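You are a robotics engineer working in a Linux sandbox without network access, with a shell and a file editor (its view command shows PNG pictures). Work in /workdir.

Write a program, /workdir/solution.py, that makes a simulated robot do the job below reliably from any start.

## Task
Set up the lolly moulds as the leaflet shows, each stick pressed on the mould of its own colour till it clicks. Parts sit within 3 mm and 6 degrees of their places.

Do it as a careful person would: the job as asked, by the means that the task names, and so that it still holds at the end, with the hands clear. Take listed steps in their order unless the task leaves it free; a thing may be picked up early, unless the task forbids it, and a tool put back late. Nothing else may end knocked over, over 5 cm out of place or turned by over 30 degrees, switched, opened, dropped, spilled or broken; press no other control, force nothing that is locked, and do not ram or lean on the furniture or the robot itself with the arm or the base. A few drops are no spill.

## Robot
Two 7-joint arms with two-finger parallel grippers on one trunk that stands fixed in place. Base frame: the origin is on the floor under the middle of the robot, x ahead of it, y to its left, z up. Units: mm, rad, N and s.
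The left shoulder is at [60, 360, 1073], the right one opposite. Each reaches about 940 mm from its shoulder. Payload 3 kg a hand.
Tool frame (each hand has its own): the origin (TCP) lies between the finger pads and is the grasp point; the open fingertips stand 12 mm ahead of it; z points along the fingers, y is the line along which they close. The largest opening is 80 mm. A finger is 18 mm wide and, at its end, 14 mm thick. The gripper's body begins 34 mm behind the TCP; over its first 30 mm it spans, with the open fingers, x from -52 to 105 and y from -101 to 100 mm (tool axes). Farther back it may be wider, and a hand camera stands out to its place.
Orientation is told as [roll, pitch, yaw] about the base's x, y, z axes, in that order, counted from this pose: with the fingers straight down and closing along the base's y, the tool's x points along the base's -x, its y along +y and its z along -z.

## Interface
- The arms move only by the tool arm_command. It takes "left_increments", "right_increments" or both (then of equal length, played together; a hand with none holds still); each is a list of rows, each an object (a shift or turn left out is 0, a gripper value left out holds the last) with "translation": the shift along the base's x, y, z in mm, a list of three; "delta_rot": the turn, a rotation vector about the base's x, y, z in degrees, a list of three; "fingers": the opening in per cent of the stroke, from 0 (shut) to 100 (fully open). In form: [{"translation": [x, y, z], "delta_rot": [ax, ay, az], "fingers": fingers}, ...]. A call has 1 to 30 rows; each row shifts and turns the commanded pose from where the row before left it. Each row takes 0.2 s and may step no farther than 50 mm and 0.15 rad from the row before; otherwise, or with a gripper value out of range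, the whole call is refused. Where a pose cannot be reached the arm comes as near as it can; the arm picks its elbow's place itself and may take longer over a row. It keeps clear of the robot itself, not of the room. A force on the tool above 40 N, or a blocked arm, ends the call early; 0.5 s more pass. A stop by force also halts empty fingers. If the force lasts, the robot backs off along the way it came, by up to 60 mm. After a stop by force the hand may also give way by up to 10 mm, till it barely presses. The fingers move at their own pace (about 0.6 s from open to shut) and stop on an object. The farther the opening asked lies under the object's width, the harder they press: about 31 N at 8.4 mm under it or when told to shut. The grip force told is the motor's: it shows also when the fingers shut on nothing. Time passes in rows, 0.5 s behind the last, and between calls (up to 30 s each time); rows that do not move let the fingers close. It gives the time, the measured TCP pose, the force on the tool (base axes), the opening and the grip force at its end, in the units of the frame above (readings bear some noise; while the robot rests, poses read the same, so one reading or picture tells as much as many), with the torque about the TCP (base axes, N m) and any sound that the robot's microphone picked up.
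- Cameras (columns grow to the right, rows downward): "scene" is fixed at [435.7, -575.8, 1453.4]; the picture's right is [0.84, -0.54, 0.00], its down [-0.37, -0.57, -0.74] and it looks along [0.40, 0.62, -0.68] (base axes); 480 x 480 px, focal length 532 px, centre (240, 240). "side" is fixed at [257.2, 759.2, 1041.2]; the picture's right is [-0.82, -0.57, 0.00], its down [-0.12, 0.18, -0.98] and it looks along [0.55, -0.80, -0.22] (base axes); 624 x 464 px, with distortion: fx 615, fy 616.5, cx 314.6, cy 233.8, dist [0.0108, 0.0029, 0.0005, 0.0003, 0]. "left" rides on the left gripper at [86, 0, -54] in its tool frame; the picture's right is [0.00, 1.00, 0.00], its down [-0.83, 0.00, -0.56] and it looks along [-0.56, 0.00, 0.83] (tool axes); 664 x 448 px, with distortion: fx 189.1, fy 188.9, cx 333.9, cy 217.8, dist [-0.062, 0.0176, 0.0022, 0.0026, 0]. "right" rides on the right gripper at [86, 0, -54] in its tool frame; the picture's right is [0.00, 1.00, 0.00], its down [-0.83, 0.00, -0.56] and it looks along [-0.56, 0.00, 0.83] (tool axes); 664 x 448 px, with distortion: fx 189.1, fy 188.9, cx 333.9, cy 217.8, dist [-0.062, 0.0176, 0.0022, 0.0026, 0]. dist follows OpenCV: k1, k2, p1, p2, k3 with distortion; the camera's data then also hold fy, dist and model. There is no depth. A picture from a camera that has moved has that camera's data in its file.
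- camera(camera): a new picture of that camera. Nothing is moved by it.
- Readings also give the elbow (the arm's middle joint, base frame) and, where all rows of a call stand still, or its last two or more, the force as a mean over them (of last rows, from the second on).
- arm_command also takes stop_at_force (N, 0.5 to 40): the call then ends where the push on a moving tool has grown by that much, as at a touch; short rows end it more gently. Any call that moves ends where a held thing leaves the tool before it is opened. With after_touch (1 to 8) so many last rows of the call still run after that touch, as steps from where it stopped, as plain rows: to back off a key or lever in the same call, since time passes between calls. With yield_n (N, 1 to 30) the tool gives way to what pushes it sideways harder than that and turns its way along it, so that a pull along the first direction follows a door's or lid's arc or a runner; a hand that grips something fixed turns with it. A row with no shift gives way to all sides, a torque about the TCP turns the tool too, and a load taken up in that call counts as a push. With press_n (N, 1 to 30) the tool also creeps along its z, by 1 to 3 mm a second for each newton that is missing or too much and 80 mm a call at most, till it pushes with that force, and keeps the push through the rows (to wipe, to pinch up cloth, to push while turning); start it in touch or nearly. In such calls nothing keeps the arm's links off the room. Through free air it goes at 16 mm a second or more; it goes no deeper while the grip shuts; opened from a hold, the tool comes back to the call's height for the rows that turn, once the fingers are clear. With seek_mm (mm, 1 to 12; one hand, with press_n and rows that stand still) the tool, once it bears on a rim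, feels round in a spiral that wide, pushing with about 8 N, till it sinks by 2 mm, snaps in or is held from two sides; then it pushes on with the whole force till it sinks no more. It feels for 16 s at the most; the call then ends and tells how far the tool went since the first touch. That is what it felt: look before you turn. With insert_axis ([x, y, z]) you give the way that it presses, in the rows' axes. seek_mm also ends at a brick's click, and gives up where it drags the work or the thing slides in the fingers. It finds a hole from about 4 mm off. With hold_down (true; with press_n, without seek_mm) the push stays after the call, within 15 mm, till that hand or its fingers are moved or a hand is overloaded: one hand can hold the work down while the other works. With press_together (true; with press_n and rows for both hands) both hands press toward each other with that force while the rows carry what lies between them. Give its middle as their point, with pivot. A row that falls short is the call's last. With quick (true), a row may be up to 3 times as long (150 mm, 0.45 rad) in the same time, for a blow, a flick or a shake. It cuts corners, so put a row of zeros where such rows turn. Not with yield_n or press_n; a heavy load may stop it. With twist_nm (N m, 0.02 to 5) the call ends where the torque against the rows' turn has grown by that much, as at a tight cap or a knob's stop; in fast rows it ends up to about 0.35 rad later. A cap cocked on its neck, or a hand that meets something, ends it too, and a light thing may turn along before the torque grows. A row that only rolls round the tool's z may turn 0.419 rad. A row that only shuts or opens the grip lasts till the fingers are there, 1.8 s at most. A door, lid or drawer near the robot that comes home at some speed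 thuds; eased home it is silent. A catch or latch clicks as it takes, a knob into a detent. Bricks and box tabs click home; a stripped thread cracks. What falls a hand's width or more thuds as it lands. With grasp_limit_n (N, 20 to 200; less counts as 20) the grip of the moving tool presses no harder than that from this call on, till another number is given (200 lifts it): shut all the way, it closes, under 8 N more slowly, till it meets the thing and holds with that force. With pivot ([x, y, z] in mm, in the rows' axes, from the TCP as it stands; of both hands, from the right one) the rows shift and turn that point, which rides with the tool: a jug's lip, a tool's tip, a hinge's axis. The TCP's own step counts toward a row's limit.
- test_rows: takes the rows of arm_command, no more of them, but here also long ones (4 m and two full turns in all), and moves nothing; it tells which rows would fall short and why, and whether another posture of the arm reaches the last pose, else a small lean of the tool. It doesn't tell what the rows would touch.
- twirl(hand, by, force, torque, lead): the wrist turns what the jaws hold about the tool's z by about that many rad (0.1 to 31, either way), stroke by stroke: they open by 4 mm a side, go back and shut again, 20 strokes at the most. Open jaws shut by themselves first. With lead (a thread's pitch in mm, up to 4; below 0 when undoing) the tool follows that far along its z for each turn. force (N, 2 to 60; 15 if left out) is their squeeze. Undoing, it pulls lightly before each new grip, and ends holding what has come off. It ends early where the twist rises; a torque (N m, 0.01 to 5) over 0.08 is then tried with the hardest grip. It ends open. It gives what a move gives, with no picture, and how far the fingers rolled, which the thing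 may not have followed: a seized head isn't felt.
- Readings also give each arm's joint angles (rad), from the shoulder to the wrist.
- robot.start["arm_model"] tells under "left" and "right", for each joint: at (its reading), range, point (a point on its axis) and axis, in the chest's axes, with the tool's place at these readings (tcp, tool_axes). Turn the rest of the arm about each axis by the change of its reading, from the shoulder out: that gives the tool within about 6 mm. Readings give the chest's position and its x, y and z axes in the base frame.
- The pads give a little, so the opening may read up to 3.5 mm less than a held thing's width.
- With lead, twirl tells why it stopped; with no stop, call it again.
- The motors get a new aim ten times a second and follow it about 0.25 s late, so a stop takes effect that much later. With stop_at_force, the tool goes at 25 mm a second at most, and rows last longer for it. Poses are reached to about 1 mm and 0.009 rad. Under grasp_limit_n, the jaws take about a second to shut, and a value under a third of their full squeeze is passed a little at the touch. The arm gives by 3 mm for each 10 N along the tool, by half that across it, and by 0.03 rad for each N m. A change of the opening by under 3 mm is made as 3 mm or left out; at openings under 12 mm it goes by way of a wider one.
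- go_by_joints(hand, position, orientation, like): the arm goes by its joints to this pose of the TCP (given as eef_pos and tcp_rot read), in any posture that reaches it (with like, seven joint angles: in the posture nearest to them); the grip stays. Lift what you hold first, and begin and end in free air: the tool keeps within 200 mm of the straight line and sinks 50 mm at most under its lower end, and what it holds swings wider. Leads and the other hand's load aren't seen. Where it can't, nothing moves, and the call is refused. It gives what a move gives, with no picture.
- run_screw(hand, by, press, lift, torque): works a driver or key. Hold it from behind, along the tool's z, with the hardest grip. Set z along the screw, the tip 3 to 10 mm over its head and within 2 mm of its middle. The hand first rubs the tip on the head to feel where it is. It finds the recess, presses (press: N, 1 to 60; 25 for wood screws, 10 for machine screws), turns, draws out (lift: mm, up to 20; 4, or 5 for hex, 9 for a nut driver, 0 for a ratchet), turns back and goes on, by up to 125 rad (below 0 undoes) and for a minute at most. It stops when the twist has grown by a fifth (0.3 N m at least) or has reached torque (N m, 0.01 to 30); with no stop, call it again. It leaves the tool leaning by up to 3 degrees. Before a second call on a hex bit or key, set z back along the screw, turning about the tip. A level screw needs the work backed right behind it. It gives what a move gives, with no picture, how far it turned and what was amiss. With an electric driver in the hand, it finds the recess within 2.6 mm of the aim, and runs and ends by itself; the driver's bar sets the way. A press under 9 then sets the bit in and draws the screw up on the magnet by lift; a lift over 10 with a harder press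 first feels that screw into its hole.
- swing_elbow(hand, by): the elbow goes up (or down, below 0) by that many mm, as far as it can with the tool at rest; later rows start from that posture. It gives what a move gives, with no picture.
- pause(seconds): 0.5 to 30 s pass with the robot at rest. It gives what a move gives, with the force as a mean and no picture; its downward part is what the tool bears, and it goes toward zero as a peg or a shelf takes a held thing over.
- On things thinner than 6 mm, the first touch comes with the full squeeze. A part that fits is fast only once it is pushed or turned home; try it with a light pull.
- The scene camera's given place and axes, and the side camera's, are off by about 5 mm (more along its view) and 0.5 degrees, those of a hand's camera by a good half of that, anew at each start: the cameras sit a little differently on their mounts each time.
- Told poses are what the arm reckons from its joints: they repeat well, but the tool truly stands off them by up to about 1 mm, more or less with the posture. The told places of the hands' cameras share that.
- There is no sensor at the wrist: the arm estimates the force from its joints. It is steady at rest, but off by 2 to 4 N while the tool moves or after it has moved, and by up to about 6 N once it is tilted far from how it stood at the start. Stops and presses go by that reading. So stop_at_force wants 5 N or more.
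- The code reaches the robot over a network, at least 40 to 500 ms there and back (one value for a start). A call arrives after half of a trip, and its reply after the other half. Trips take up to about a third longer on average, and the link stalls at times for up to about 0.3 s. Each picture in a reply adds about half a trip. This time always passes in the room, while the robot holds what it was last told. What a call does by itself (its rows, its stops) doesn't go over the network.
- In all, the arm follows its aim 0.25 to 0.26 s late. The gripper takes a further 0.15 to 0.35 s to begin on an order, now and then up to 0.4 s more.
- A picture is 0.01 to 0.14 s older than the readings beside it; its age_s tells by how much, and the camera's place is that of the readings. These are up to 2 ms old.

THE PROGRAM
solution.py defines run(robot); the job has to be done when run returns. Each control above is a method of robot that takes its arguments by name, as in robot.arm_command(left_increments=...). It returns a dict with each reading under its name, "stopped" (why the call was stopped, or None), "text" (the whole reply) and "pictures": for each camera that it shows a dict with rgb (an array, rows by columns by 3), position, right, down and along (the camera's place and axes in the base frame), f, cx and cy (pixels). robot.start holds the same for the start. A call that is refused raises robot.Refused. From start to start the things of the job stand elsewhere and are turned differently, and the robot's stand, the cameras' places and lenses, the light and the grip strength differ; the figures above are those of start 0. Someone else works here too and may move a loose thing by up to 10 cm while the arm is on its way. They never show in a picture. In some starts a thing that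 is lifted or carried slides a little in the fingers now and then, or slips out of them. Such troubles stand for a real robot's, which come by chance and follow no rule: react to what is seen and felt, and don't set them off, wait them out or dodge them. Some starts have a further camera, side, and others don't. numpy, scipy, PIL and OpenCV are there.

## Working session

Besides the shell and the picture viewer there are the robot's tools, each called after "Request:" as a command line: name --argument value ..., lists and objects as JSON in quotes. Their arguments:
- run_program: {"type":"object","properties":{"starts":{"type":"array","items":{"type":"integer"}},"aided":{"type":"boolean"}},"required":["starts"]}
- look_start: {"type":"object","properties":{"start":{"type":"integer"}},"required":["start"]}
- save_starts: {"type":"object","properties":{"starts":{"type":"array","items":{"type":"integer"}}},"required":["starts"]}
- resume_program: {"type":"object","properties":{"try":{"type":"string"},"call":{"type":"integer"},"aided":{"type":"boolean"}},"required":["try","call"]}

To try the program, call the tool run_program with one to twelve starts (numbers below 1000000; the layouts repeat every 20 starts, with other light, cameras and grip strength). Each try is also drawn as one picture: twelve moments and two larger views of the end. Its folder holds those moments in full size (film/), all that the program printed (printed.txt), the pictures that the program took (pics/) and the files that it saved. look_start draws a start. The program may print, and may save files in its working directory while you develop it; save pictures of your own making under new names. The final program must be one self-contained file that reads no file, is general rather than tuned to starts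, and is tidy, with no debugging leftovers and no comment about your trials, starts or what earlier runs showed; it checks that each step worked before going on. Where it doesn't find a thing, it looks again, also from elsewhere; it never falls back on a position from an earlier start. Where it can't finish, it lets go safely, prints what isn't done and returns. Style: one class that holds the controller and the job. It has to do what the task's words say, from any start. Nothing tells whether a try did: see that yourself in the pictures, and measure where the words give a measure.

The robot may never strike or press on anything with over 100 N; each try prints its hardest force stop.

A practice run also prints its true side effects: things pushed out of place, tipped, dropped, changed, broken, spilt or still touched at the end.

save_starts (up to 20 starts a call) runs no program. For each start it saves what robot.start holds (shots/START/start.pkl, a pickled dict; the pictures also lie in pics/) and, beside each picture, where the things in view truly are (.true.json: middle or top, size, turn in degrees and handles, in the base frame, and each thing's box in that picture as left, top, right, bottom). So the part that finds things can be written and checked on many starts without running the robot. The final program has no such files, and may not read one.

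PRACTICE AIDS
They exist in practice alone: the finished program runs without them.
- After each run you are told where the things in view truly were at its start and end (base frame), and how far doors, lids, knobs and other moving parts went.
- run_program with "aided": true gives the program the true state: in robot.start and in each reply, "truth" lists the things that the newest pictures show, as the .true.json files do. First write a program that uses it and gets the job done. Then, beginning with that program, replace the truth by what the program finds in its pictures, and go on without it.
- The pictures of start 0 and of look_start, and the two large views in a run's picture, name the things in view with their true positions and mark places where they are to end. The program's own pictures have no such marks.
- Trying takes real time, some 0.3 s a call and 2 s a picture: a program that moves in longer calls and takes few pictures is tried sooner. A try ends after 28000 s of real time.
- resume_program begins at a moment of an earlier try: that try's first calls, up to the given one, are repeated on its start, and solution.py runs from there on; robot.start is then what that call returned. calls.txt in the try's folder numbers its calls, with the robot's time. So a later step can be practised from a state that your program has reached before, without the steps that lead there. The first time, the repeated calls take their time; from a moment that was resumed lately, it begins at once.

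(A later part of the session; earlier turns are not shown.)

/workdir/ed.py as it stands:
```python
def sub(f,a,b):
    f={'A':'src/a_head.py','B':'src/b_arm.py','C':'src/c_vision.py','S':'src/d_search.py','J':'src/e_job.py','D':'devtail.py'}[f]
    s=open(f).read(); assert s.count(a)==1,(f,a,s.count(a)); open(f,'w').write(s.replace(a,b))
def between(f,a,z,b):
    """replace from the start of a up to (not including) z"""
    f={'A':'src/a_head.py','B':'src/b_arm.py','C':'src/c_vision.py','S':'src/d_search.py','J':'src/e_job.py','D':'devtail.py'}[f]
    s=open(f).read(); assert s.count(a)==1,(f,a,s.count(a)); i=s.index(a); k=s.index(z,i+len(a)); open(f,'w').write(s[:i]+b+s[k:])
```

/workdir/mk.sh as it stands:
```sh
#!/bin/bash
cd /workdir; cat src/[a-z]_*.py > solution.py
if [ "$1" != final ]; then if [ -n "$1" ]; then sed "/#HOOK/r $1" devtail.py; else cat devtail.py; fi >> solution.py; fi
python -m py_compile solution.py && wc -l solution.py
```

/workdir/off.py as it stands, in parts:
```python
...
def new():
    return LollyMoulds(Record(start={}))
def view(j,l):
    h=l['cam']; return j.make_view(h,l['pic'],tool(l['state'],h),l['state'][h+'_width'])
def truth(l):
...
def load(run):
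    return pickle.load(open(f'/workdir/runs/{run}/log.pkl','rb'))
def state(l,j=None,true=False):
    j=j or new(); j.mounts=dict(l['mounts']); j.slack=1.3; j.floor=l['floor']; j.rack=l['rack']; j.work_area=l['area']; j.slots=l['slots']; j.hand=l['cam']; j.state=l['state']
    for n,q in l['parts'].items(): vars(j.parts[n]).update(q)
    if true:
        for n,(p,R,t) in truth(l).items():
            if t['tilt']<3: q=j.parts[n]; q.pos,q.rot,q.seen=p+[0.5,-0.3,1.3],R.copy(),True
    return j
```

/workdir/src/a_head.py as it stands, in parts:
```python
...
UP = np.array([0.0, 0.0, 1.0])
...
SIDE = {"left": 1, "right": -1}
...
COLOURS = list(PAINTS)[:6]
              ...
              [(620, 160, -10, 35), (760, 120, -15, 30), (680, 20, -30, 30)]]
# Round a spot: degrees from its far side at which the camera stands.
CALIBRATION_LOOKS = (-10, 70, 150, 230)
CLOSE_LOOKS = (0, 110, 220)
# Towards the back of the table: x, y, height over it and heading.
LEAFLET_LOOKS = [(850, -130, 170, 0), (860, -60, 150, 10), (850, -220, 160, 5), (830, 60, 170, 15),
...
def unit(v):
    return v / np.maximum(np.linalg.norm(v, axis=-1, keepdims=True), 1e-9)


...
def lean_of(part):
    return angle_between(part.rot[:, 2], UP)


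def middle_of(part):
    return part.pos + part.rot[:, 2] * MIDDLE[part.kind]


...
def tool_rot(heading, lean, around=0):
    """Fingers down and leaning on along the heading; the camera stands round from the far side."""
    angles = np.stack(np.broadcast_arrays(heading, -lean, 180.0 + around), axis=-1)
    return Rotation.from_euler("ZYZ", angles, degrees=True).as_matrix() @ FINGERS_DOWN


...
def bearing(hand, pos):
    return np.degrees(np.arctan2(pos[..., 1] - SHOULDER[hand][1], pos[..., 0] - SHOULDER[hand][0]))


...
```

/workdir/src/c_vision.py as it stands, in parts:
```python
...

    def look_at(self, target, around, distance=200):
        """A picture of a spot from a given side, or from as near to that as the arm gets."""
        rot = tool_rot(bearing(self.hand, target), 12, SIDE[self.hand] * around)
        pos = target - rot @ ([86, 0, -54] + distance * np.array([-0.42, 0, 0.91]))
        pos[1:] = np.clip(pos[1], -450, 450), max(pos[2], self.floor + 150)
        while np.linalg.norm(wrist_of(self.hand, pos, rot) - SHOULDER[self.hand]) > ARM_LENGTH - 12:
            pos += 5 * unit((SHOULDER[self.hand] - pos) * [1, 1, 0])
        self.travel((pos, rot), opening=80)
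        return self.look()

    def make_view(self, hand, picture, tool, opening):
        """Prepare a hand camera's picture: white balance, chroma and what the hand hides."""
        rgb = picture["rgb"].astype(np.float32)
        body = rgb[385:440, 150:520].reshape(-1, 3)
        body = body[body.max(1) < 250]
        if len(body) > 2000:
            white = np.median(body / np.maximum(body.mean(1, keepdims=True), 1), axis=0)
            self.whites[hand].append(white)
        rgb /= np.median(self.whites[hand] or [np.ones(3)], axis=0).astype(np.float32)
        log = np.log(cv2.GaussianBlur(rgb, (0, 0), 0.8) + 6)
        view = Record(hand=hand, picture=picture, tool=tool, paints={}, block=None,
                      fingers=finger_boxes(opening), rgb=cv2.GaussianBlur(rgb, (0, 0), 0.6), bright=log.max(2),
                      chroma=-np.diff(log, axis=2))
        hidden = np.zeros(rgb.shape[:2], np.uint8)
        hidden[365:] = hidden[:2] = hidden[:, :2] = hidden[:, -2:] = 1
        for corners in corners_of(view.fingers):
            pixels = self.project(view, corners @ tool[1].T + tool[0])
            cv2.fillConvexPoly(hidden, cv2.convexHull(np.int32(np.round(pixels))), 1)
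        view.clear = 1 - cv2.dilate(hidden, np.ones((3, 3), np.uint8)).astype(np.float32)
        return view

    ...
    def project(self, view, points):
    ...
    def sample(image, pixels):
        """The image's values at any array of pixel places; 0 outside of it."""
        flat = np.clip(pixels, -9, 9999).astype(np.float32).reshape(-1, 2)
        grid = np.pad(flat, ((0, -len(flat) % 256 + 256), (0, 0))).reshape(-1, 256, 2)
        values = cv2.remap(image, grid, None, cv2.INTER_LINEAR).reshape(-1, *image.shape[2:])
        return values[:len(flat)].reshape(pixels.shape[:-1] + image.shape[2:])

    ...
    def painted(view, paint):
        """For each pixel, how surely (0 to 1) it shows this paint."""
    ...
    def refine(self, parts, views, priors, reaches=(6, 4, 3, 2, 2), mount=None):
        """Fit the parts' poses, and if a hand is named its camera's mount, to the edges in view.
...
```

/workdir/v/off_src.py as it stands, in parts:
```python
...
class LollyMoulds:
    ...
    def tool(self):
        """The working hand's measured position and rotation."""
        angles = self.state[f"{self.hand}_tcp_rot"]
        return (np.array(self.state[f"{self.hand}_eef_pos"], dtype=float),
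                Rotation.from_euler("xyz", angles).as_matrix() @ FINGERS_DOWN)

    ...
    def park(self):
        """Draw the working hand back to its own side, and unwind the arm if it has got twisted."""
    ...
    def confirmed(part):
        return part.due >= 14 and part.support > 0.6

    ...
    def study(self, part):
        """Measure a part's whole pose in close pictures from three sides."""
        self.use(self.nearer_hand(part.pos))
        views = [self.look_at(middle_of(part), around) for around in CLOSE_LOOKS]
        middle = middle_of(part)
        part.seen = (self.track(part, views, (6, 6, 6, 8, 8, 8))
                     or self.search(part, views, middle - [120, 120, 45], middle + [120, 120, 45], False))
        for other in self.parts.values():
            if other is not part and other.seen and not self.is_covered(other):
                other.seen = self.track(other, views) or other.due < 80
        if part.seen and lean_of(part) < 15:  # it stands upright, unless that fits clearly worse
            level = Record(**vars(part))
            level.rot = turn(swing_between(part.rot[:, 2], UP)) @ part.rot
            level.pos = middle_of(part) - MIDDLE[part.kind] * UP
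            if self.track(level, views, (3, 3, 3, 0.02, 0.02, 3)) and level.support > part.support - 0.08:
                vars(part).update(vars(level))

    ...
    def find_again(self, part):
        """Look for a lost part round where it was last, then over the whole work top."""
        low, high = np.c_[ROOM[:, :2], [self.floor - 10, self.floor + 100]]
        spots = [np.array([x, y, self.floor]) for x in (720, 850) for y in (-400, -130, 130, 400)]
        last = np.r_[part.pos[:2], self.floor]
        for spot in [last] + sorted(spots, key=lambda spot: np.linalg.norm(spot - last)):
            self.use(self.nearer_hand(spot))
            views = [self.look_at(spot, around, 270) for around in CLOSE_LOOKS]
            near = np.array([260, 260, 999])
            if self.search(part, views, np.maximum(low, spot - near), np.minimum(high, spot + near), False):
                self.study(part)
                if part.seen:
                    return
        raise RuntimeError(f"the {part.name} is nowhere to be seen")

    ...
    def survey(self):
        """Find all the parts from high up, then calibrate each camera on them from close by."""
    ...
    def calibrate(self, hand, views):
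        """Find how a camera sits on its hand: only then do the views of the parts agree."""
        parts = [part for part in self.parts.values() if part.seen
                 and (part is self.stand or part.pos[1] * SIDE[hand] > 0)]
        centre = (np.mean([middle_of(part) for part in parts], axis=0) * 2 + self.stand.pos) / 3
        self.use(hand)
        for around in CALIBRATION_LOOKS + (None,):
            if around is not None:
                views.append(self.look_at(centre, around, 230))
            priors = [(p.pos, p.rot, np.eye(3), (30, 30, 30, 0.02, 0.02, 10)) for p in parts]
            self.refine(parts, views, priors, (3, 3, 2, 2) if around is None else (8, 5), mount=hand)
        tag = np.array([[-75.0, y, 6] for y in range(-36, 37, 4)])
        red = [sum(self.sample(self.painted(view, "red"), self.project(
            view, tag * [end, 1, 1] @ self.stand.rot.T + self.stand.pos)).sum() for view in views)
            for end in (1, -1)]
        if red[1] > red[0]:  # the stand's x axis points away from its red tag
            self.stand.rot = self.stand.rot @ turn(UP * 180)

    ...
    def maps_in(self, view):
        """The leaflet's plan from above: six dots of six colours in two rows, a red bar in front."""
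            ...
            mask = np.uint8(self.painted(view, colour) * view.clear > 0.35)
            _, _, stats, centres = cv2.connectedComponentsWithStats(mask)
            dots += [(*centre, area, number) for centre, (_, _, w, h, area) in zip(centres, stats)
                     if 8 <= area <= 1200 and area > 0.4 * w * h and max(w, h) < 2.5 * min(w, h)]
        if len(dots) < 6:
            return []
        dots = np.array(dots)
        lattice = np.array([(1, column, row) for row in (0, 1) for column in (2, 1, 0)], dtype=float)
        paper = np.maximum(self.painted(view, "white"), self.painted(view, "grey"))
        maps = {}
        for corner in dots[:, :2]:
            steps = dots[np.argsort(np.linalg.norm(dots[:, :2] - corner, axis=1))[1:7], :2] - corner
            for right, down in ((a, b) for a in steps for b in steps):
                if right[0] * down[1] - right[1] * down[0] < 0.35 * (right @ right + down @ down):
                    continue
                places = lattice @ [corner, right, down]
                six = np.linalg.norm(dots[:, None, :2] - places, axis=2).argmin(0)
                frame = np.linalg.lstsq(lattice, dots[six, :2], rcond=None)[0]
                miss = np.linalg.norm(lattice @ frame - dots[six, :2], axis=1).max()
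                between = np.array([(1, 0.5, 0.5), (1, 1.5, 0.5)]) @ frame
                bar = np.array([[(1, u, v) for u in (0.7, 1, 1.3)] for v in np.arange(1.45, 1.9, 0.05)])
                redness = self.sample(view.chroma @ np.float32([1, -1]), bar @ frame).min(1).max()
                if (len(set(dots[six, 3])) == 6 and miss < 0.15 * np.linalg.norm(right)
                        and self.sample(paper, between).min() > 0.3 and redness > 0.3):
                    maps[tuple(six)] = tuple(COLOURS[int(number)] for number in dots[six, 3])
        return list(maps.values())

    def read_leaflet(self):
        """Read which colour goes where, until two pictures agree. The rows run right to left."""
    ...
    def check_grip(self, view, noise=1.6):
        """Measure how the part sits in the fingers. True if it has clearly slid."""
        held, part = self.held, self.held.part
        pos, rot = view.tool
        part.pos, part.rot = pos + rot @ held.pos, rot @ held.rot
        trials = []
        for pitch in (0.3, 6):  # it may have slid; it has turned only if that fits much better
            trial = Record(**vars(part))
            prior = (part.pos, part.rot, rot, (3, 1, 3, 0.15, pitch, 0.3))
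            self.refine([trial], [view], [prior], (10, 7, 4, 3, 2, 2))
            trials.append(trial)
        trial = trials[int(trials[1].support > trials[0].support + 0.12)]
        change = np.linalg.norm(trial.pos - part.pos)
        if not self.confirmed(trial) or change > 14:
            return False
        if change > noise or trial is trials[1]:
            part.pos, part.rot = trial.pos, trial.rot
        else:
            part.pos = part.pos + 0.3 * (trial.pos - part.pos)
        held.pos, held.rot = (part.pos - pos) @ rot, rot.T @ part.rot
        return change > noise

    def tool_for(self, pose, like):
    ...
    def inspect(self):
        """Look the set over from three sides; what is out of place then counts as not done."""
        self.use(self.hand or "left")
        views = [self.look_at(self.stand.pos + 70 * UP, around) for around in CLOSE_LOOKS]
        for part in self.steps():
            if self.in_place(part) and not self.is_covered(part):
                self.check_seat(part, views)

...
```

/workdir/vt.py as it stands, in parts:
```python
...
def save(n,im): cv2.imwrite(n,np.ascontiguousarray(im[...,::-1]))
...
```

View /workdir/v/a.png

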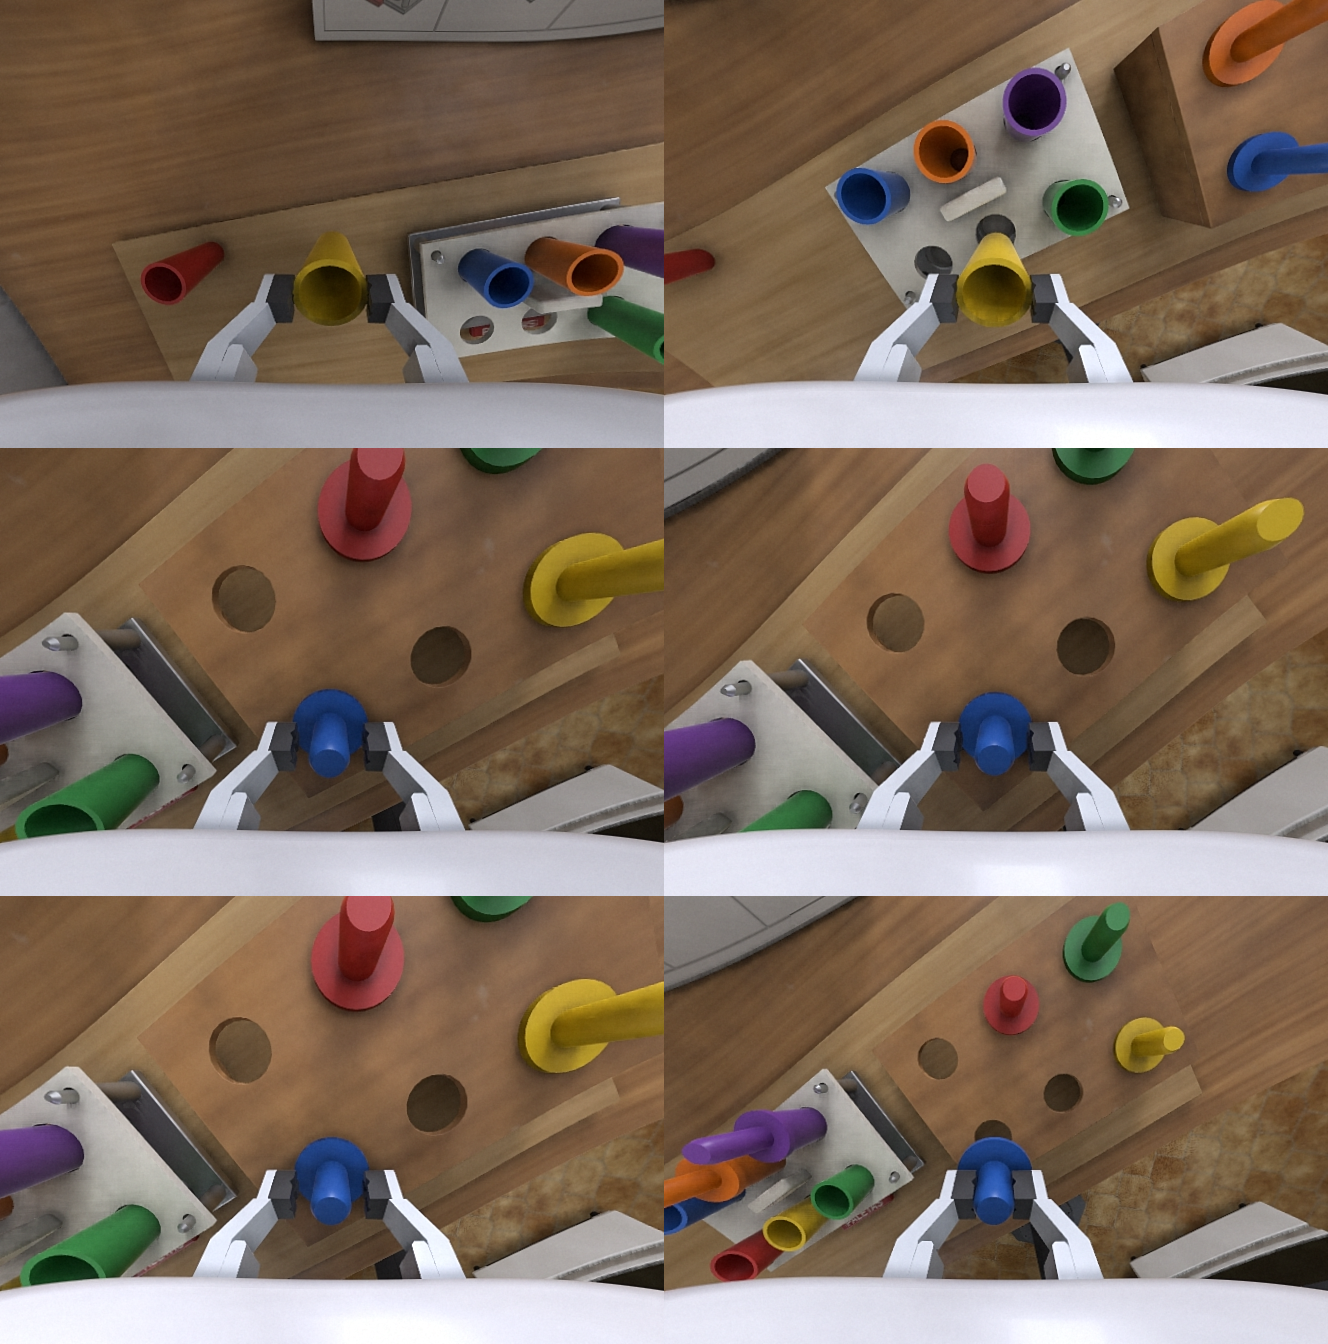

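```bash
cd /workdir; python - <<'E'
from ed import *
between('J','''        trials = []
        for pitch in (0.3, 6):''','''        held.pos, held.rot = (part.pos - pos) @ rot''','''
        def fit(down, sideways, tipping):
            trial = Record(**vars(part))
            trial.pos = part.pos - down * UP + sideways * unit(rot[:, 0] * [1, 1, 0])
            prior = (trial.pos, trial.rot, rot, (3, 1, 3, 0.15, tipping, 0.3))
            self.refine([trial], [view], [prior], (10, 7, 4, 3, 2, 2))
            return trial

        best = near = fit(0, 0, 0.3)
        for tipping in (0.3, 6):  # it has slid far, or turned, only if that fits much better
            if best.support < 0.8:
                trials = [fit(down, sideways, tipping) for down in (-5, 0, 6, 12, 18)
                          for sideways in (-7, 0, 7)]
                trial = max(trials, key=self.credit)
                if trial.support > best.support + 0.12 and trial.due > 0.6 * near.due:
                    best = trial
        if not self.confirmed(best):
            return False
        slid = best is not near or np.linalg.norm(best.pos - part.pos) > noise
        if slid:
            part.pos, part.rot = best.pos, best.rot
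        else:
            part.pos = part.pos + 0.3 * (best.pos - part.pos)
''')
sub('J','        return change > noise\n','        return slid\n')
between('A','# Round a spot: degrees','# Towards the back','''# Round a spot: degrees from its far side at which the camera stands, the lean and its direction.
CALIBRATION_LOOKS = [(-10, 8, 0), (65, 35, 65), (130, 14, 0), (180, -25, 0), (240, 35, -75)]
CLOSE_LOOKS = [(0, 12, 0), (110, 12, 0), (220, 12, 0)]
''')
between('C','    def look_at(self','        pos = target - rot','''    def look_at(self, target, look, distance=200):
        """A picture of a spot from a given side, or from as near to that as the arm gets."""
        around, lean, towards = np.multiply(look, (SIDE[self.hand], 1, SIDE[self.hand]))
        rot = tool_rot(bearing(self.hand, target) + towards, lean, around - towards)
''')
sub('S','self.look_at(middle_of(part), around) for around in CLOSE_LOOKS','self.look_at(middle_of(part), look) for look in CLOSE_LOOKS')
sub('S','self.look_at(spot, around, 270) for around in CLOSE_LOOKS','self.look_at(spot, look, 270) for look in CLOSE_LOOKS')
sub('J','70 * UP, around) for around in CLOSE_LOOKS','70 * UP, look) for look in CLOSE_LOOKS')
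between('S','        for around in CALIBRATION_LOOKS + (None,):','        tag = ','''        for look in CALIBRATION_LOOKS:
            views.append(self.look_at(centre, look, 230))
            priors = [(p.pos, p.rot, np.eye(3), (30, 30, 30, 0.02, 0.02, 10)) for p in parts]
            self.refine(parts, views, priors, (8, 5), mount=hand)
        self.refine(parts, views, priors, (3, 3, 2, 2), mount=hand)
''')
E
cat > t10.py <<'E'
from off import *
import sys
L=load(sys.argv[1])
for a in sys.argv[2:]:
    i,n=a.split(':'); l=L[int(i)]; j=state(l); v=view(j,l); q=j.parts[n.replace('_',' ')]; p,R=v.tool
    T=truth(l)[q.name]
    for off in ([0,0,13],[0,0,2],[4,0,8],[0,0,20]):
        j.held=Record(part=q,pos=(T[0]+off-p)@R,rot=R.T); t=time.time(); r=j.check_grip(v)
        print(a,off,r,(q.pos-T[0]).round(1),round(lean_of(q),1),round(time.time()-t,1))
E
python t10.py 011_start4 55:yellow_mould 56:yellow_mould 57:yellow_mould 115:blue_stick 117:blue_stick 19:plate 22:plate 28:purple_mould
cat > h_survey.py <<'E'
    def run(s):
        s.survey(); s.read_leaflet(); s.park()
E
./mk.sh h_survey.py
```

```text
55:yellow_mould [0, 0, 13] True [-0.5  2.   3.4] 0.2 0.0
55:yellow_mould [0, 0, 2] True [-0.7  2.   3.2] 0.2 0.0
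55:yellow_mould [4, 0, 8] True [-0.5  2.   3.4] 0.2 0.0
55:yellow_mould [0, 0, 20] True [-0.6  2.   3.3] 0.2 0.3
56:yellow_mould [0, 0, 13] True [0.1 1.8 3.2] 0.4 0.0
56:yellow_mould [0, 0, 2] True [-0.   1.9  2.8] 0.4 0.0
56:yellow_mould [4, 0, 8] True [0.3 1.9 3.2] 0.4 0.6
56:yellow_mould [0, 0, 20] True [-0.2  2.   2.7] 0.5 0.3
57:yellow_mould [0, 0, 13] True [0.4 1.5 3.4] 0.4 0.6
57:yellow_mould [0, 0, 2] True [0.3 1.5 3.1] 0.4 0.6
57:yellow_mould [4, 0, 8] True [0.6 1.5 3.4] 0.4 0.6
57:yellow_mould [0, 0, 20] True [-0.   1.7  2.7] 0.4 0.6
115:blue_stick [0, 0, 13] True [-0.   1.3  2.9] 0.1 0.2
115:blue_stick [0, 0, 2] False [-0.1  0.4  2.1] 0.0 0.0
115:blue_stick [4, 0, 8] True [-0.1  1.4  2.7] 0.0 0.0
115:blue_stick [0, 0, 20] True [-0.   1.3  2.9] 0.1 0.2
117:blue_stick [0, 0, 13] True [-0.5  0.7  2.3] 0.0 0.3
117:blue_stick [0, 0, 2] False [-0.2  0.3  1.9] 0.0 0.0
117:blue_stick [4, 0, 8] True [0.  0.5 2.8] 0.0 0.0
117:blue_stick [0, 0, 20] True [-0.2  0.4  2.5] 0.0 0.3
19:plate [0, 0, 13] True [-0.6  0.4  2.1] 0.2 0.4
19:plate [0, 0, 2] False [-0.2  0.2  2. ] 0.0 0.0
19:plate [4, 0, 8] True [-0.6  0.5  2.1] 0.1 0.0
19:plate [0, 0, 20] True [-0.7  0.4  2.2] 0.2 0.4
22:plate [0, 0, 13] True [-0.6  0.9  2.3] 0.1 0.4
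22:plate [0, 0, 2] False [-0.2  0.3  2.1] 0.0 0.0
22:plate [4, 0, 8] True [-0.6  1.1  2.4] 0.0 0.0
22:plate [0, 0, 20] True [-0.5  1.2  2.4] 0.0 0.4
28:purple_mould [0, 0, 13] True [-0.1  1.9  3.4] 0.2 0.0
28:purple_mould [0, 0, 2] True [-0.2  2.   3.2] 0.2 0.0
28:purple_mould [4, 0, 8] True [-0.1  2.   3.3] 0.3 0.0
28:purple_mould [0, 0, 20] True [-0.1  1.9  3.4] 0.3 0.3
1380 solution.py
```

Request:
run_program --starts '[4,8,9,17]' --aided true

```text
start 4: the program ran to its end; ended at 130 s after 47 calls; force stops 0; side effects: none; picture: runs/012_start4/film.png
truly, at the start (base frame, mm): holed lolly plate middle [685.0, 313.0, 744.0], turned -90.0 degrees; red lolly mould middle [867.0, 363.0, 763.0], turned -90.0 degrees; yellow lolly mould middle [867.0, 223.0, 763.0], turned -90.0 degrees; green lolly mould middle [797.0, 363.0, 763.0], turned -90.0 degrees; blue lolly mould middle [867.0, 293.0, 763.0], turned -90.0 degrees; orange lolly mould middle [797.0, 293.0, 763.0], turned -90.0 degrees; purple lolly mould middle [797.0, 223.0, 763.0], turned -90.0 degrees; red lolly stick middle [796.0, -247.0, 775.0], turned -90.0 degrees; yellow lolly stick middle [714.0, -319.0, 775.0], turned -90.0 degrees; green lolly stick middle [796.0, -319.0, 775.0], turned -90.0 degrees; blue lolly stick middle [714.0, -175.0, 775.0], turned -90.0 degrees; orange lolly stick middle [796.0, -175.0, 775.0], turned -90.0 degrees; purple lolly stick middle [714.0, -247.0, 775.0], turned -90.0 degrees
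truly, at the end (base frame, mm): holed lolly plate middle [685.0, 313.0, 744.0], turned -90.0 degrees; red lolly mould middle [867.0, 363.0, 763.0], turned -90.0 degrees; yellow lolly mould middle [867.0, 223.0, 763.0], turned -90.0 degrees; green lolly mould middle [797.0, 363.0, 763.0], turned -90.0 degrees; blue lolly mould middle [867.0, 293.0, 763.0], turned -90.0 degrees; orange lolly mould middle [797.0, 293.0, 763.0], turned -90.0 degrees; purple lolly mould middle [797.0, 223.0, 763.0], turned -90.0 degrees; red lolly stick middle [796.0, -247.0, 775.0], turned -90.0 degrees; yellow lolly stick middle [714.0, -319.0, 775.0], turned -90.0 degrees; green lolly stick middle [796.0, -319.0, 775.0], turned -90.0 degrees; blue lolly stick middle [714.0, -175.0, 775.0], turned -90.0 degrees; orange lolly stick middle [796.0, -175.0, 775.0], turned -90.0 degrees; purple lolly stick middle [714.0, -247.0, 775.0], turned -90.0 degrees

start 8: the program ran to its end; ended at 121 s after 45 calls; force stops 0; side effects: none; picture: runs/012_start8/film.png
truly, at the start (base frame, mm): holed lolly plate middle [685.0, 313.0, 744.0], turned -90.0 degrees; red lolly mould middle [867.0, 363.0, 763.0], turned -90.0 degrees; yellow lolly mould middle [867.0, 223.0, 763.0], turned -90.0 degrees; green lolly mould middle [797.0, 363.0, 763.0], turned -90.0 degrees; blue lolly mould middle [867.0, 293.0, 763.0], turned -90.0 degrees; orange lolly mould middle [797.0, 293.0, 763.0], turned -90.0 degrees; purple lolly mould middle [797.0, 223.0, 763.0], turned -90.0 degrees; red lolly stick middle [796.0, -247.0, 775.0], turned -90.0 degrees; yellow lolly stick middle [714.0, -319.0, 775.0], turned -90.0 degrees; green lolly stick middle [796.0, -319.0, 775.0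], turned -90.0 degrees; blue lolly stick middle [714.0, -175.0, 775.0], turned -90.0 degrees; orange lolly stick middle [796.0, -175.0, 775.0], turned -90.0 degrees; purple lolly stick middle [714.0, -247.0, 775.0], turned -90.0 degrees; lolly board middle [755.0, 43.0, 750.0], turned -90.0 degrees; lolly stand middle [777.0, 33.0, 755.0], turned -90.0 degrees
truly, at the end (base frame, mm): holed lolly plate middle [685.0, 313.0, 744.0], turned -90.0 degrees; red lolly mould middle [867.0, 363.0, 763.0], turned -90.0 degrees; yellow lolly mould middle [867.0, 223.0, 763.0], turned -90.0 degrees; green lolly mould middle [797.0, 363.0, 763.0], turned -90.0 degrees; blue lolly mould middle [867.0, 293.0, 763.0], turned -90.0 degrees; orange lolly mould middle [797.0, 293.0, 763.0], turned -90.0 degrees; purple lolly mould middle [797.0, 223.0, 763.0], turned -90.0 degrees; red lolly stick middle [796.0, -247.0, 775.0], turned -90.0 degrees; yellow lolly stick middle [714.0, -319.0, 775.0], turned -90.0 degrees; green lolly stick middle [796.0, -319.0, 775.0], turned -90.0 degrees; blue lolly stick middle [714.0, -175.0, 775.0], turned -90.0 degrees; orange lolly stick middle [796.0, -175.0, 775.0], turned -90.0 degrees; purple lolly stick middle [714.0, -247.0, 775.0], turned -90.0 degrees

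start 9: the program ran to its end; ended at 116 s after 45 calls; force stops 0; side effects: none; picture: runs/012_start9/film.png
truly, at the start (base frame, mm): holed lolly plate middle [685.0, 313.0, 744.0], turned -90.0 degrees; red lolly mould middle [867.0, 363.0, 763.0], turned -90.0 degrees; yellow lolly mould middle [867.0, 223.0, 763.0], turned -90.0 degrees; green lolly mould middle [797.0, 363.0, 763.0], turned -90.0 degrees; blue lolly mould middle [867.0, 293.0, 763.0], turned -90.0 degrees; orange lolly mould middle [797.0, 293.0, 763.0], turned -90.0 degrees; purple lolly mould middle [797.0, 223.0, 763.0], turned -90.0 degrees; red lolly stick middle [796.0, -247.0, 775.0], turned -90.0 degrees; yellow lolly stick middle [714.0, -319.0, 775.0], turned -90.0 degrees; green lolly stick middle [796.0, -319.0, 775.0], turned -90.0 degrees; blue lolly stick middle [714.0, -175.0, 775.0], turned -90.0 degrees; orange lolly stick middle [796.0, -175.0, 775.0], turned -90.0 degrees; purple lolly stick middle [714.0, -247.0, 775.0], turned -90.0 degrees
truly, at the end (base frame, mm): holed lolly plate middle [685.0, 313.0, 744.0], turned -90.0 degrees; red lolly mould middle [867.0, 363.0, 763.0], turned -90.0 degrees; yellow lolly mould middle [867.0, 223.0, 763.0], turned -90.0 degrees; green lolly mould middle [797.0, 363.0, 763.0], turned -90.0 degrees; blue lolly mould middle [867.0, 293.0, 763.0], turned -90.0 degrees; orange lolly mould middle [797.0, 293.0, 763.0], turned -90.0 degrees; purple lolly mould middle [797.0, 223.0, 763.0], turned -90.0 degrees; red lolly stick middle [796.0, -247.0, 775.0], turned -90.0 degrees; yellow lolly stick middle [714.0, -319.0, 775.0], turned -90.0 degrees; green lolly stick middle [796.0, -319.0, 775.0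], turned -90.0 degrees; blue lolly stick middle [714.0, -175.0, 775.0], turned -90.0 degrees; orange lolly stick middle [796.0, -175.0, 775.0], turned -90.0 degrees; purple lolly stick middle [714.0, -247.0, 775.0], turned -90.0 degrees

start 17: the program ran to its end; ended at 127 s after 50 calls; force stops 0; side effects: none; picture: runs/012_start17/film.png
truly, at the start (base frame, mm): holed lolly plate middle [685.0, 313.0, 744.0], turned -90.0 degrees; red lolly mould middle [867.0, 363.0, 763.0], turned -90.0 degrees; yellow lolly mould middle [867.0, 223.0, 763.0], turned -90.0 degrees; green lolly mould middle [797.0, 363.0, 763.0], turned -90.0 degrees; blue lolly mould middle [867.0, 293.0, 763.0], turned -90.0 degrees; orange lolly mould middle [797.0, 293.0, 763.0], turned -90.0 degrees; purple lolly mould middle [797.0, 223.0, 763.0], turned -90.0 degrees; red lolly stick middle [796.0, -247.0, 775.0], turned -90.0 degrees; yellow lolly stick middle [714.0, -319.0, 775.0], turned -90.0 degrees; green lolly stick middle [796.0, -319.0, 775.0], turned -90.0 degrees; blue lolly stick middle [714.0, -175.0, 775.0], turned -90.0 degrees; orange lolly stick middle [796.0, -175.0, 775.0], turned -90.0 degrees; purple lolly stick middle [714.0, -247.0, 775.0], turned -90.0 degrees; lolly board middle [755.0, 43.0, 750.0], turned -90.0 degrees
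truly, at the end (base frame, mm): holed lolly plate middle [685.0, 313.0, 744.0], turned -90.0 degrees; red lolly mould middle [867.0, 363.0, 763.0], turned -90.0 degrees; yellow lolly mould middle [867.0, 223.0, 763.0], turned -90.0 degrees; green lolly mould middle [797.0, 363.0, 763.0], turned -90.0 degrees; blue lolly mould middle [867.0, 293.0, 763.0], turned -90.0 degrees; orange lolly mould middle [797.0, 293.0, 763.0], turned -90.0 degrees; purple lolly mould middle [797.0, 223.0, 763.0], turned -90.0 degrees; red lolly stick middle [796.0, -247.0, 775.0], turned -90.0 degrees; yellow lolly stick middle [714.0, -319.0, 775.0], turned -90.0 degrees; green lolly stick middle [796.0, -319.0, 775.0], turned -90.0 degrees; blue lolly stick middle [714.0, -175.0, 775.0], turned -90.0 degrees; orange lolly stick middle [796.0, -175.0, 775.0], turned -90.0 degrees; purple lolly stick middle [714.0, -247.0, 775.0], turned -90.0 degrees
```

```bash
cd /workdir; for s in 4 8 9 17; do grep -E "mounts|plate|stand|orange|green|map|real" runs/012_start$s/log.txt | cut -c1-150; done; python - <<'E'
import pickle,numpy as np
np.set_printoptions(precision=2,suppress=True,linewidth=170)
L=pickle.load(open('runs/012_start4/log.pkl','rb'))
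for i,l in enumerate(L[6:]):
    h=l['cam']; s=l['state']; print(i+6,h[0],np.array(s[h+'_eef_pos']).round(),np.array(s[h+'_joint angles']),np.array(s[h+'_elbow']).round())
from vt import *
import cv2
ims=[]
for s in (4,8,9,17):
    L=pickle.load(open(f'runs/012_start{s}/log.pkl','rb')); ims.append(L[16]['pic']['rgb'])
save('v/a.png',np.vstack([np.hstack(ims[:2]),np.hstack(ims[2:])]))
E
```

```text
[116] mounts {'left': ([-2.2, -0.3, -3.9], [0.09, -0.06, -0.02]), 'right': ([0.9, 3.2, 1.0], [-0.12, 0.32, 0.29])} floor 730.1
[116]    plate [ 0.6  1.2 -0.2] lean 0.0/0 yaw 0.1 s1.00/1466 True
[116]    stand [ 0.4 -2.2  1. ] yaw 0.09 s0.99/560 True
[116]    orange mould [0.5 1.7 0.1] lean 0.0/0 s0.99/697 True
[116]    green mould [ 0.5  2.  -0.1] lean 0.0/0 s0.93/598 True
[116]    orange stick [ 1.2 -0.2  0.6] lean 0.0/0 s1.00/366 True
[116]    green stick [ 1.2 -0.7  0.9] lean 0.0/0 s1.00/314 True
[121] map 16 ['pobgyr']
[123] map 17 ['pobgyr']
[130] real 157 pics 18
[108] mounts {'left': ([-1.9, 0.1, -2.7], [-0.2, 0.25, -0.24]), 'right': ([3.6, 2.7, -3.5], [-0.1, -0.03, -0.25])} floor 730.5
[108]    plate [ 0.3 -1.3  0.6] lean 0.0/0 yaw -0.0 s1.00/1468 True
[108]    stand [-1.  -0.7  1.4] yaw 0.12 s0.99/554 True
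[108]    orange mould [ 0.3 -1.1  0.6] lean 0.0/0 s0.98/710 True
[108]    green mould [ 0.4 -1.   0.4] lean 0.0/0 s0.88/595 True
[108]    orange stick [-0.2  0.8  0.8] lean 0.0/0 s1.00/362 True
[108]    green stick [-0.2  0.2  0.6] lean 0.0/0 s1.00/305 True
[112] map 16 ['pobgyr']
[114] map 17 ['pobgyr']
[120] real 153 pics 18
[103] mounts {'left': ([-3.1, -3.3, 4.0], [0.0, -0.09, 0.12]), 'right': ([0.2, -0.6, 0.4], [0.26, -0.18, 0.11])} floor 730.7
[103]    plate [-1.   1.1  0.8] lean 0.1/0 yaw 0.1 s1.00/1447 True
[103]    stand [ 0.5 -0.4  1.5] yaw 0.10 s0.99/546 True
[103]    orange mould [-1.1  1.5  0.7] lean 0.0/0 s0.98/698 True
[103]    green mould [-1.2  1.2  1. ] lean 0.0/0 s0.87/610 True
[103]    orange stick [1.2 0.8 0.7] lean 0.0/0 s1.00/367 True
[103]    green stick [1.1 0.3 0.7] lean 0.0/0 s1.00/313 True
[108] map 16 ['pobgyr']
[110] map 17 ['pobgyr']
[116] real 154 pics 18
[106] mounts {'left': ([-0.1, -3.3, 4.2], [0.27, -0.18, -0.49]), 'right': ([2.6, 1.5, -1.6], [-0.16, -0.03, 0.36])} floor 730.0
[106]    plate [ 0.2 -0.4 -0.4] lean 0.0/0 yaw -0.0 s1.00/1430 True
[106]    stand [ 0.4 -1.6  1.2] yaw 0.09 s0.99/555 True
[106]    orange mould [0.1 0.  0. ] lean 0.0/0 s0.98/694 True
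[106]    green mould [ 0.1 -0.  -0.1] lean 0.0/0 s0.91/596 True
[106]    orange stick [0.9 0.3 0.7] lean 0.0/0 s0.99/367 True
[106]    green stick [ 0.7 -0.4  0.4] lean 0.0/0 s1.00/305 True
[110] map 16 []
[112] map 17 ['pobgyr']
[114] map 18 []
[118] map 19 ['pobgyr']
[127] real 161 pics 20
6 l [791. 191. 906.] [-0.26  0.87  0.66  1.42 -0.62  0.93 -3.  ] [ 346.  384. 1228.]
7 l [755. 128. 885.] [ 0.28  0.76  0.19  1.5  -0.93  0.96 -1.24] [ 321.  268. 1247.]
8 l [761. 208. 901.] [-0.08  0.63  0.32  1.72 -0.32  0.59 -0.68] [ 311.  353. 1282.]
9 l [726. 208. 898.] [ 0.13  0.95  0.17  1.02 -0.12  1.62  0.05] [ 360.  307. 1191.]
10 l [794. 273. 884.] [-0.21  0.84  0.29  1.39  0.49  0.98  0.52] [ 347.  398. 1225.]
11 r [ 756. -128.  920.] [-0.24  0.81  0.72  1.51 -0.63  0.92 -2.98] [ 337. -370. 1246.]
12 r [713. -69. 900.] [ 0.32  0.69  0.26  1.59 -0.98  0.98 -1.2 ] [ 302. -257. 1266.]
13 r [ 729. -148.  916.] [-0.05  0.58  0.39  1.79 -0.34  0.59 -0.67] [ 297. -341. 1296.]
14 r [ 707. -147.  911.] [ 0.2   0.94  0.21  1.01 -0.15  1.65  0.07] [ 353. -284. 1196.]
15 r [ 766. -210.  897.] [-0.14  0.76  0.29  1.49  0.5   0.96  0.51] [ 336. -374. 1247.]
16 r [ 850. -129.  901.] [ 0.32  0.91 -0.03  1.24 -0.14  0.64  0.4 ] [ 346. -269. 1203.]
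17 r [860. -60. 880.] [ 0.35  1.09  0.03  0.97 -0.15  0.71  0.28] [ 358. -249. 1146.]
```

View /workdir/v/a.png

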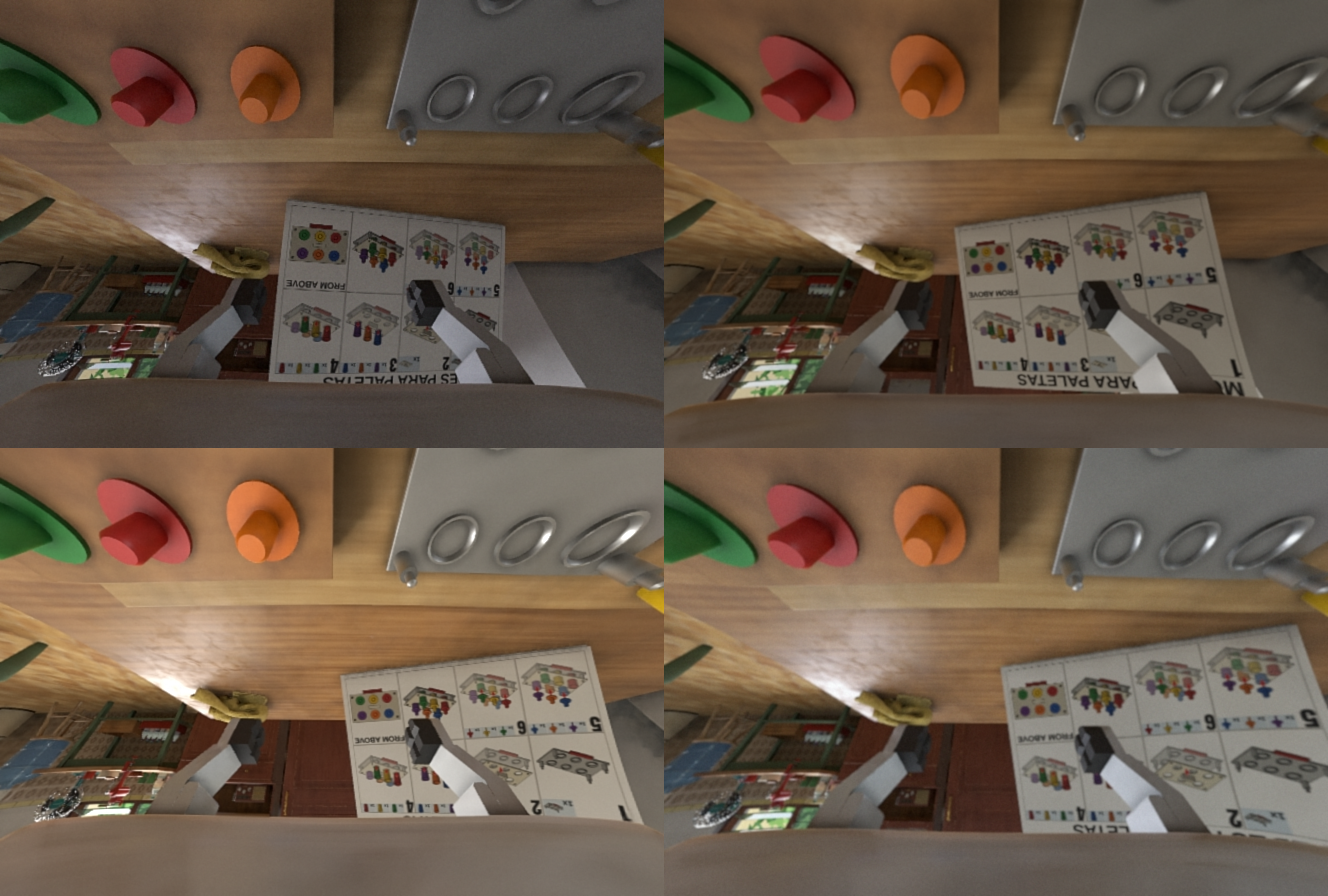

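```bash
cd /workdir; cat > t11.py <<'E'
from off import *
ims=[]
for run,idx in (('012_start17',(16,17,18,19)),('012_start8',(16,))):
    L=load(run); j=new(); V=[view(j,l) for l in L]
    for i in idx:
        v=V[i]; print(run,i,j.maps_in(v))
        m=np.zeros(v.rgb.shape,np.uint8)
        for c,col in zip(COLOURS,[(255,0,0),(255,128,0),(255,255,0),(0,255,0),(0,0,255),(200,0,255)]): m[j.painted(v,c)>.35]=col
        pp=np.maximum(j.painted(v,'white'),j.painted(v,'grey')); m[pp>.3]=(90,90,90)
        u=j.project(v,np.array([1110,-30,780.]) if 'start17' in run else np.array([1090,-110,780.])).astype(int)
        ims.append(np.vstack([cv2.resize(x[u[1]-45:u[1]+45,u[0]-45:u[0]+45],None,fx=3,fy=3,interpolation=cv2.INTER_NEAREST) for x in (v.picture['rgb'],m)]))
save('v/a.png',np.hstack(ims))
E
python t11.py
```

```text
012_start17 16 []
012_start17 17 [('purple', 'orange', 'blue', 'green', 'yellow', 'red')]
012_start17 18 []
012_start17 19 [('purple', 'orange', 'blue', 'green', 'yellow', 'red')]
012_start8 16 [('purple', 'orange', 'blue', 'green', 'yellow', 'red')]
```

View /workdir/v/a.png

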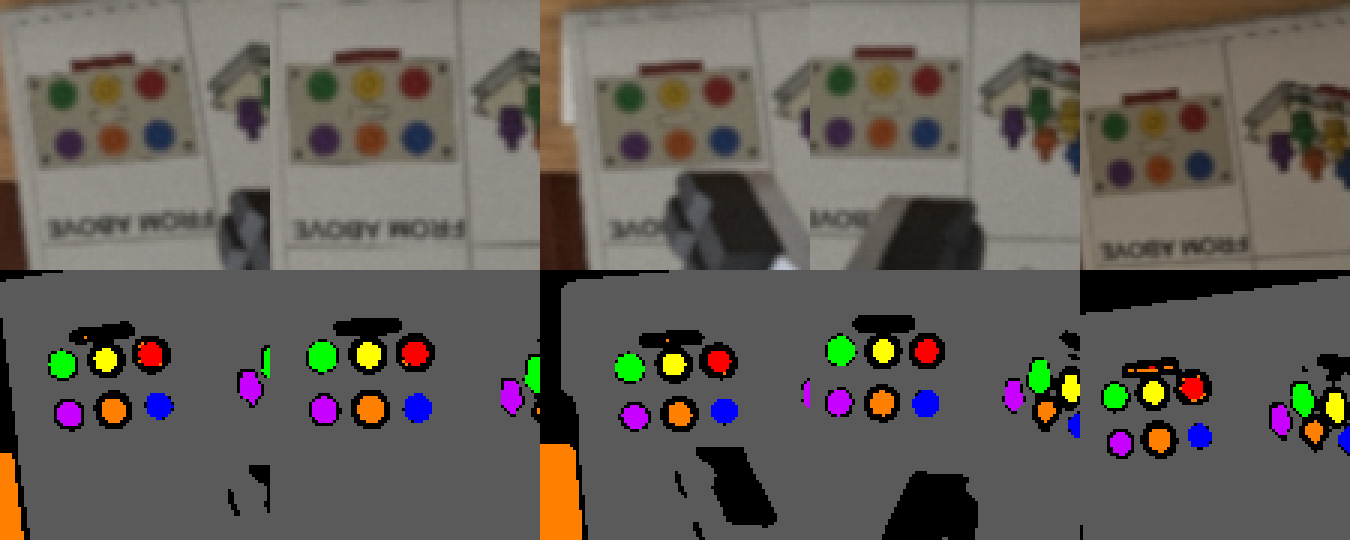

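```bash
cd /workdir; python - <<'E'
from ed import *
between('S','''                bar = np.array([[(1, u, v)''','''        return list(maps.values())''','''                front, back = (self.sample(view.chroma[..., 0], strip @ frame).min(1).max()
                               for strip in (bar, [0, 0, 1] + bar * [1, 1, -1]))
                if (len(set(dots[six, 3])) == 6 and miss < 0.15 * np.linalg.norm(right)
                        and self.sample(paper, between).min() > 0.3 and front > back + 0.15):
                    maps[tuple(six)] = tuple(COLOURS[int(number)] for number in dots[six, 3])
''')
sub('S','''        paper = np.maximum(''','''        bar = np.array([[(1, u, v) for u in (0.7, 1, 1.3)] for v in np.arange(1.45, 1.9, 0.05)])
        paper = np.maximum(''')
E
python - <<'E'
from off import *
np.set_printoptions(precision=2,suppress=True,linewidth=190)
for run in ('012_start4','012_start8','012_start9','012_start17','011_start2'):
    L=load(run); j=new()
    for i,l in enumerate(L[:20] if '012' in run else L):
        v=view(j,l); m=j.maps_in(v)
        if m: print(run,i,[''.join(c[0] for c in x) for x in m],end='; ')
    w=-np.diff(np.log(j.whites['right'][:12]),axis=1); print(); print(w.T)
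E
```

```text
012_start4 3 ['pobgyr']; 012_start4 4 ['pobgyr']; 012_start4 5 ['pobgyr']; 012_start4 8 ['pobgyr']; 012_start4 10 ['pobgyr']; 012_start4 12 ['pobgyr']; 012_start4 13 ['pobgyr']; 012_start4 16 ['pobgyr']; 012_start4 17 ['pobgyr']; 
[[ 0.01  0.01  0.01  0.02  0.01  0.06  0.03  0.    0.12  0.11]
 [-0.04 -0.04 -0.03 -0.02 -0.05  0.   -0.   -0.03  0.08  0.07]]
012_start8 4 ['pobgyr']; 012_start8 5 ['pobgyr']; 012_start8 13 ['pobgyr']; 012_start8 16 ['pobgyr']; 
[[0.03 0.03 0.04 0.05 0.02 0.09 0.06 0.03 0.15 0.15]
 [0.03 0.04 0.04 0.06 0.03 0.09 0.07 0.03 0.15 0.16]]
012_start9 1 ['pobgyr']; 012_start9 4 ['pobgyr']; 012_start9 10 ['pobgyr']; 012_start9 13 ['pobgyr']; 012_start9 15 ['pobgyr']; 012_start9 16 ['pobgyr']; 012_start9 17 ['pobgyr']; 
[[0.02 0.02 0.03 0.05 0.02 0.07 0.04 0.02 0.13 0.13]
 [0.02 0.03 0.04 0.05 0.02 0.08 0.05 0.02 0.12 0.12]]
012_start17 3 ['pobgyr']; 012_start17 4 ['pobgyr']; 012_start17 5 ['pobgyr']; 012_start17 10 ['pobgyr']; 012_start17 12 ['pobgyr']; 012_start17 13 ['pobgyr']; 012_start17 15 ['pobgyr']; 012_start17 16 ['pobgyr']; 012_start17 17 ['pobgyr']; 012_start17 18 ['pobgyr']; 012_start17 19 ['pobgyr']; 
[[-0.01 -0.01 -0.01  0.   -0.01  0.03 -0.   -0.02  0.09  0.09  0.12  0.09]
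 [-0.04 -0.03 -0.02 -0.01 -0.03  0.01  0.   -0.01  0.08  0.08  0.1   0.08]]
011_start2 3 ['pobgyr']; 011_start2 4 ['pobgyr']; 011_start2 5 ['pobgyr']; 011_start2 8 ['pobgyr']; 011_start2 9 ['pobgyr']; 011_start2 11 ['pobgyr']; 011_start2 14 ['pobgyr']; 011_start2 15 ['pobgyr']; 011_start2 76 ['pobgyr']; 011_start2 78 ['pobgyr']; 011_start2 109 ['pobgyr']; 
[[0.05 0.05 0.05 0.06 0.06 0.15 0.07 0.15 0.15 0.06 0.06 0.06]
 [0.07 0.07 0.08 0.09 0.07 0.2  0.12 0.19 0.18 0.07 0.07 0.07]]
```

```bash
cd /workdir; python - <<'E'
from ed import *
sub('C','''        if len(body) > 2000:
''','''        if len(body) > 2000 and tool[1][2, 0] > 0.1:  # the white body, unless it faces the wood
''')
E
python - <<'E'
from off import *
ims=[]
for run in ('012_start4','012_start8','012_start9','012_start17'):
    L=load(run); j=new()
    for i,l in enumerate(L):
        v=view(j,l); m=j.maps_in(v)
        if m or i>15: print(i,[''.join(c[0] for c in x) for x in m],end='; ')
        if run=='012_start8' and i==17:
            print(); m=np.zeros(v.rgb.shape,np.uint8)
            for c,col in zip(COLOURS,[(255,0,0),(255,128,0),(255,255,0),(0,255,0),(0,0,255),(200,0,255)]): m[j.painted(v,c)>.35]=col
            pp=np.maximum(j.painted(v,'white'),j.painted(v,'grey')); m[pp>.3]=(90,90,90)
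            save('v/a.png',np.hstack([cv2.resize(x[180:330,220:400],None,fx=3,fy=3,interpolation=cv2.INTER_NEAREST) for x in (v.picture['rgb'],m)])); print(v.chroma[250:253,300:340:4].round(2)[0].T)
    print()
E
```

```text
3 ['pobgyr']; 4 ['pobgyr']; 5 ['pobgyr']; 8 ['pobgyr']; 10 ['pobgyr']; 12 ['pobgyr']; 13 ['pobgyr']; 16 ['pobgyr']; 17 ['pobgyr']; 
4 ['pobgyr']; 5 ['pobgyr']; 13 ['pobgyr']; 16 ['pobgyr']; 17 []; 
[[0.05 0.06 0.05 0.   0.04 0.33 0.55 0.3  0.11 0.05]
 [0.1  0.09 0.12 0.15 0.1  0.12 0.13 0.09 0.06 0.08]]

1 ['pobgyr']; 4 ['pobgyr']; 10 ['pobgyr']; 13 ['pobgyr']; 15 ['pobgyr']; 16 ['pobgyr']; 17 ['pobgyr']; 
3 ['pobgyr']; 4 ['pobgyr']; 5 ['pobgyr']; 10 ['pobgyr']; 12 ['pobgyr']; 13 ['pobgyr']; 15 ['pobgyr']; 16 ['pobgyr']; 17 ['pobgyr']; 18 ['pobgyr']; 19 ['pobgyr']; 
```

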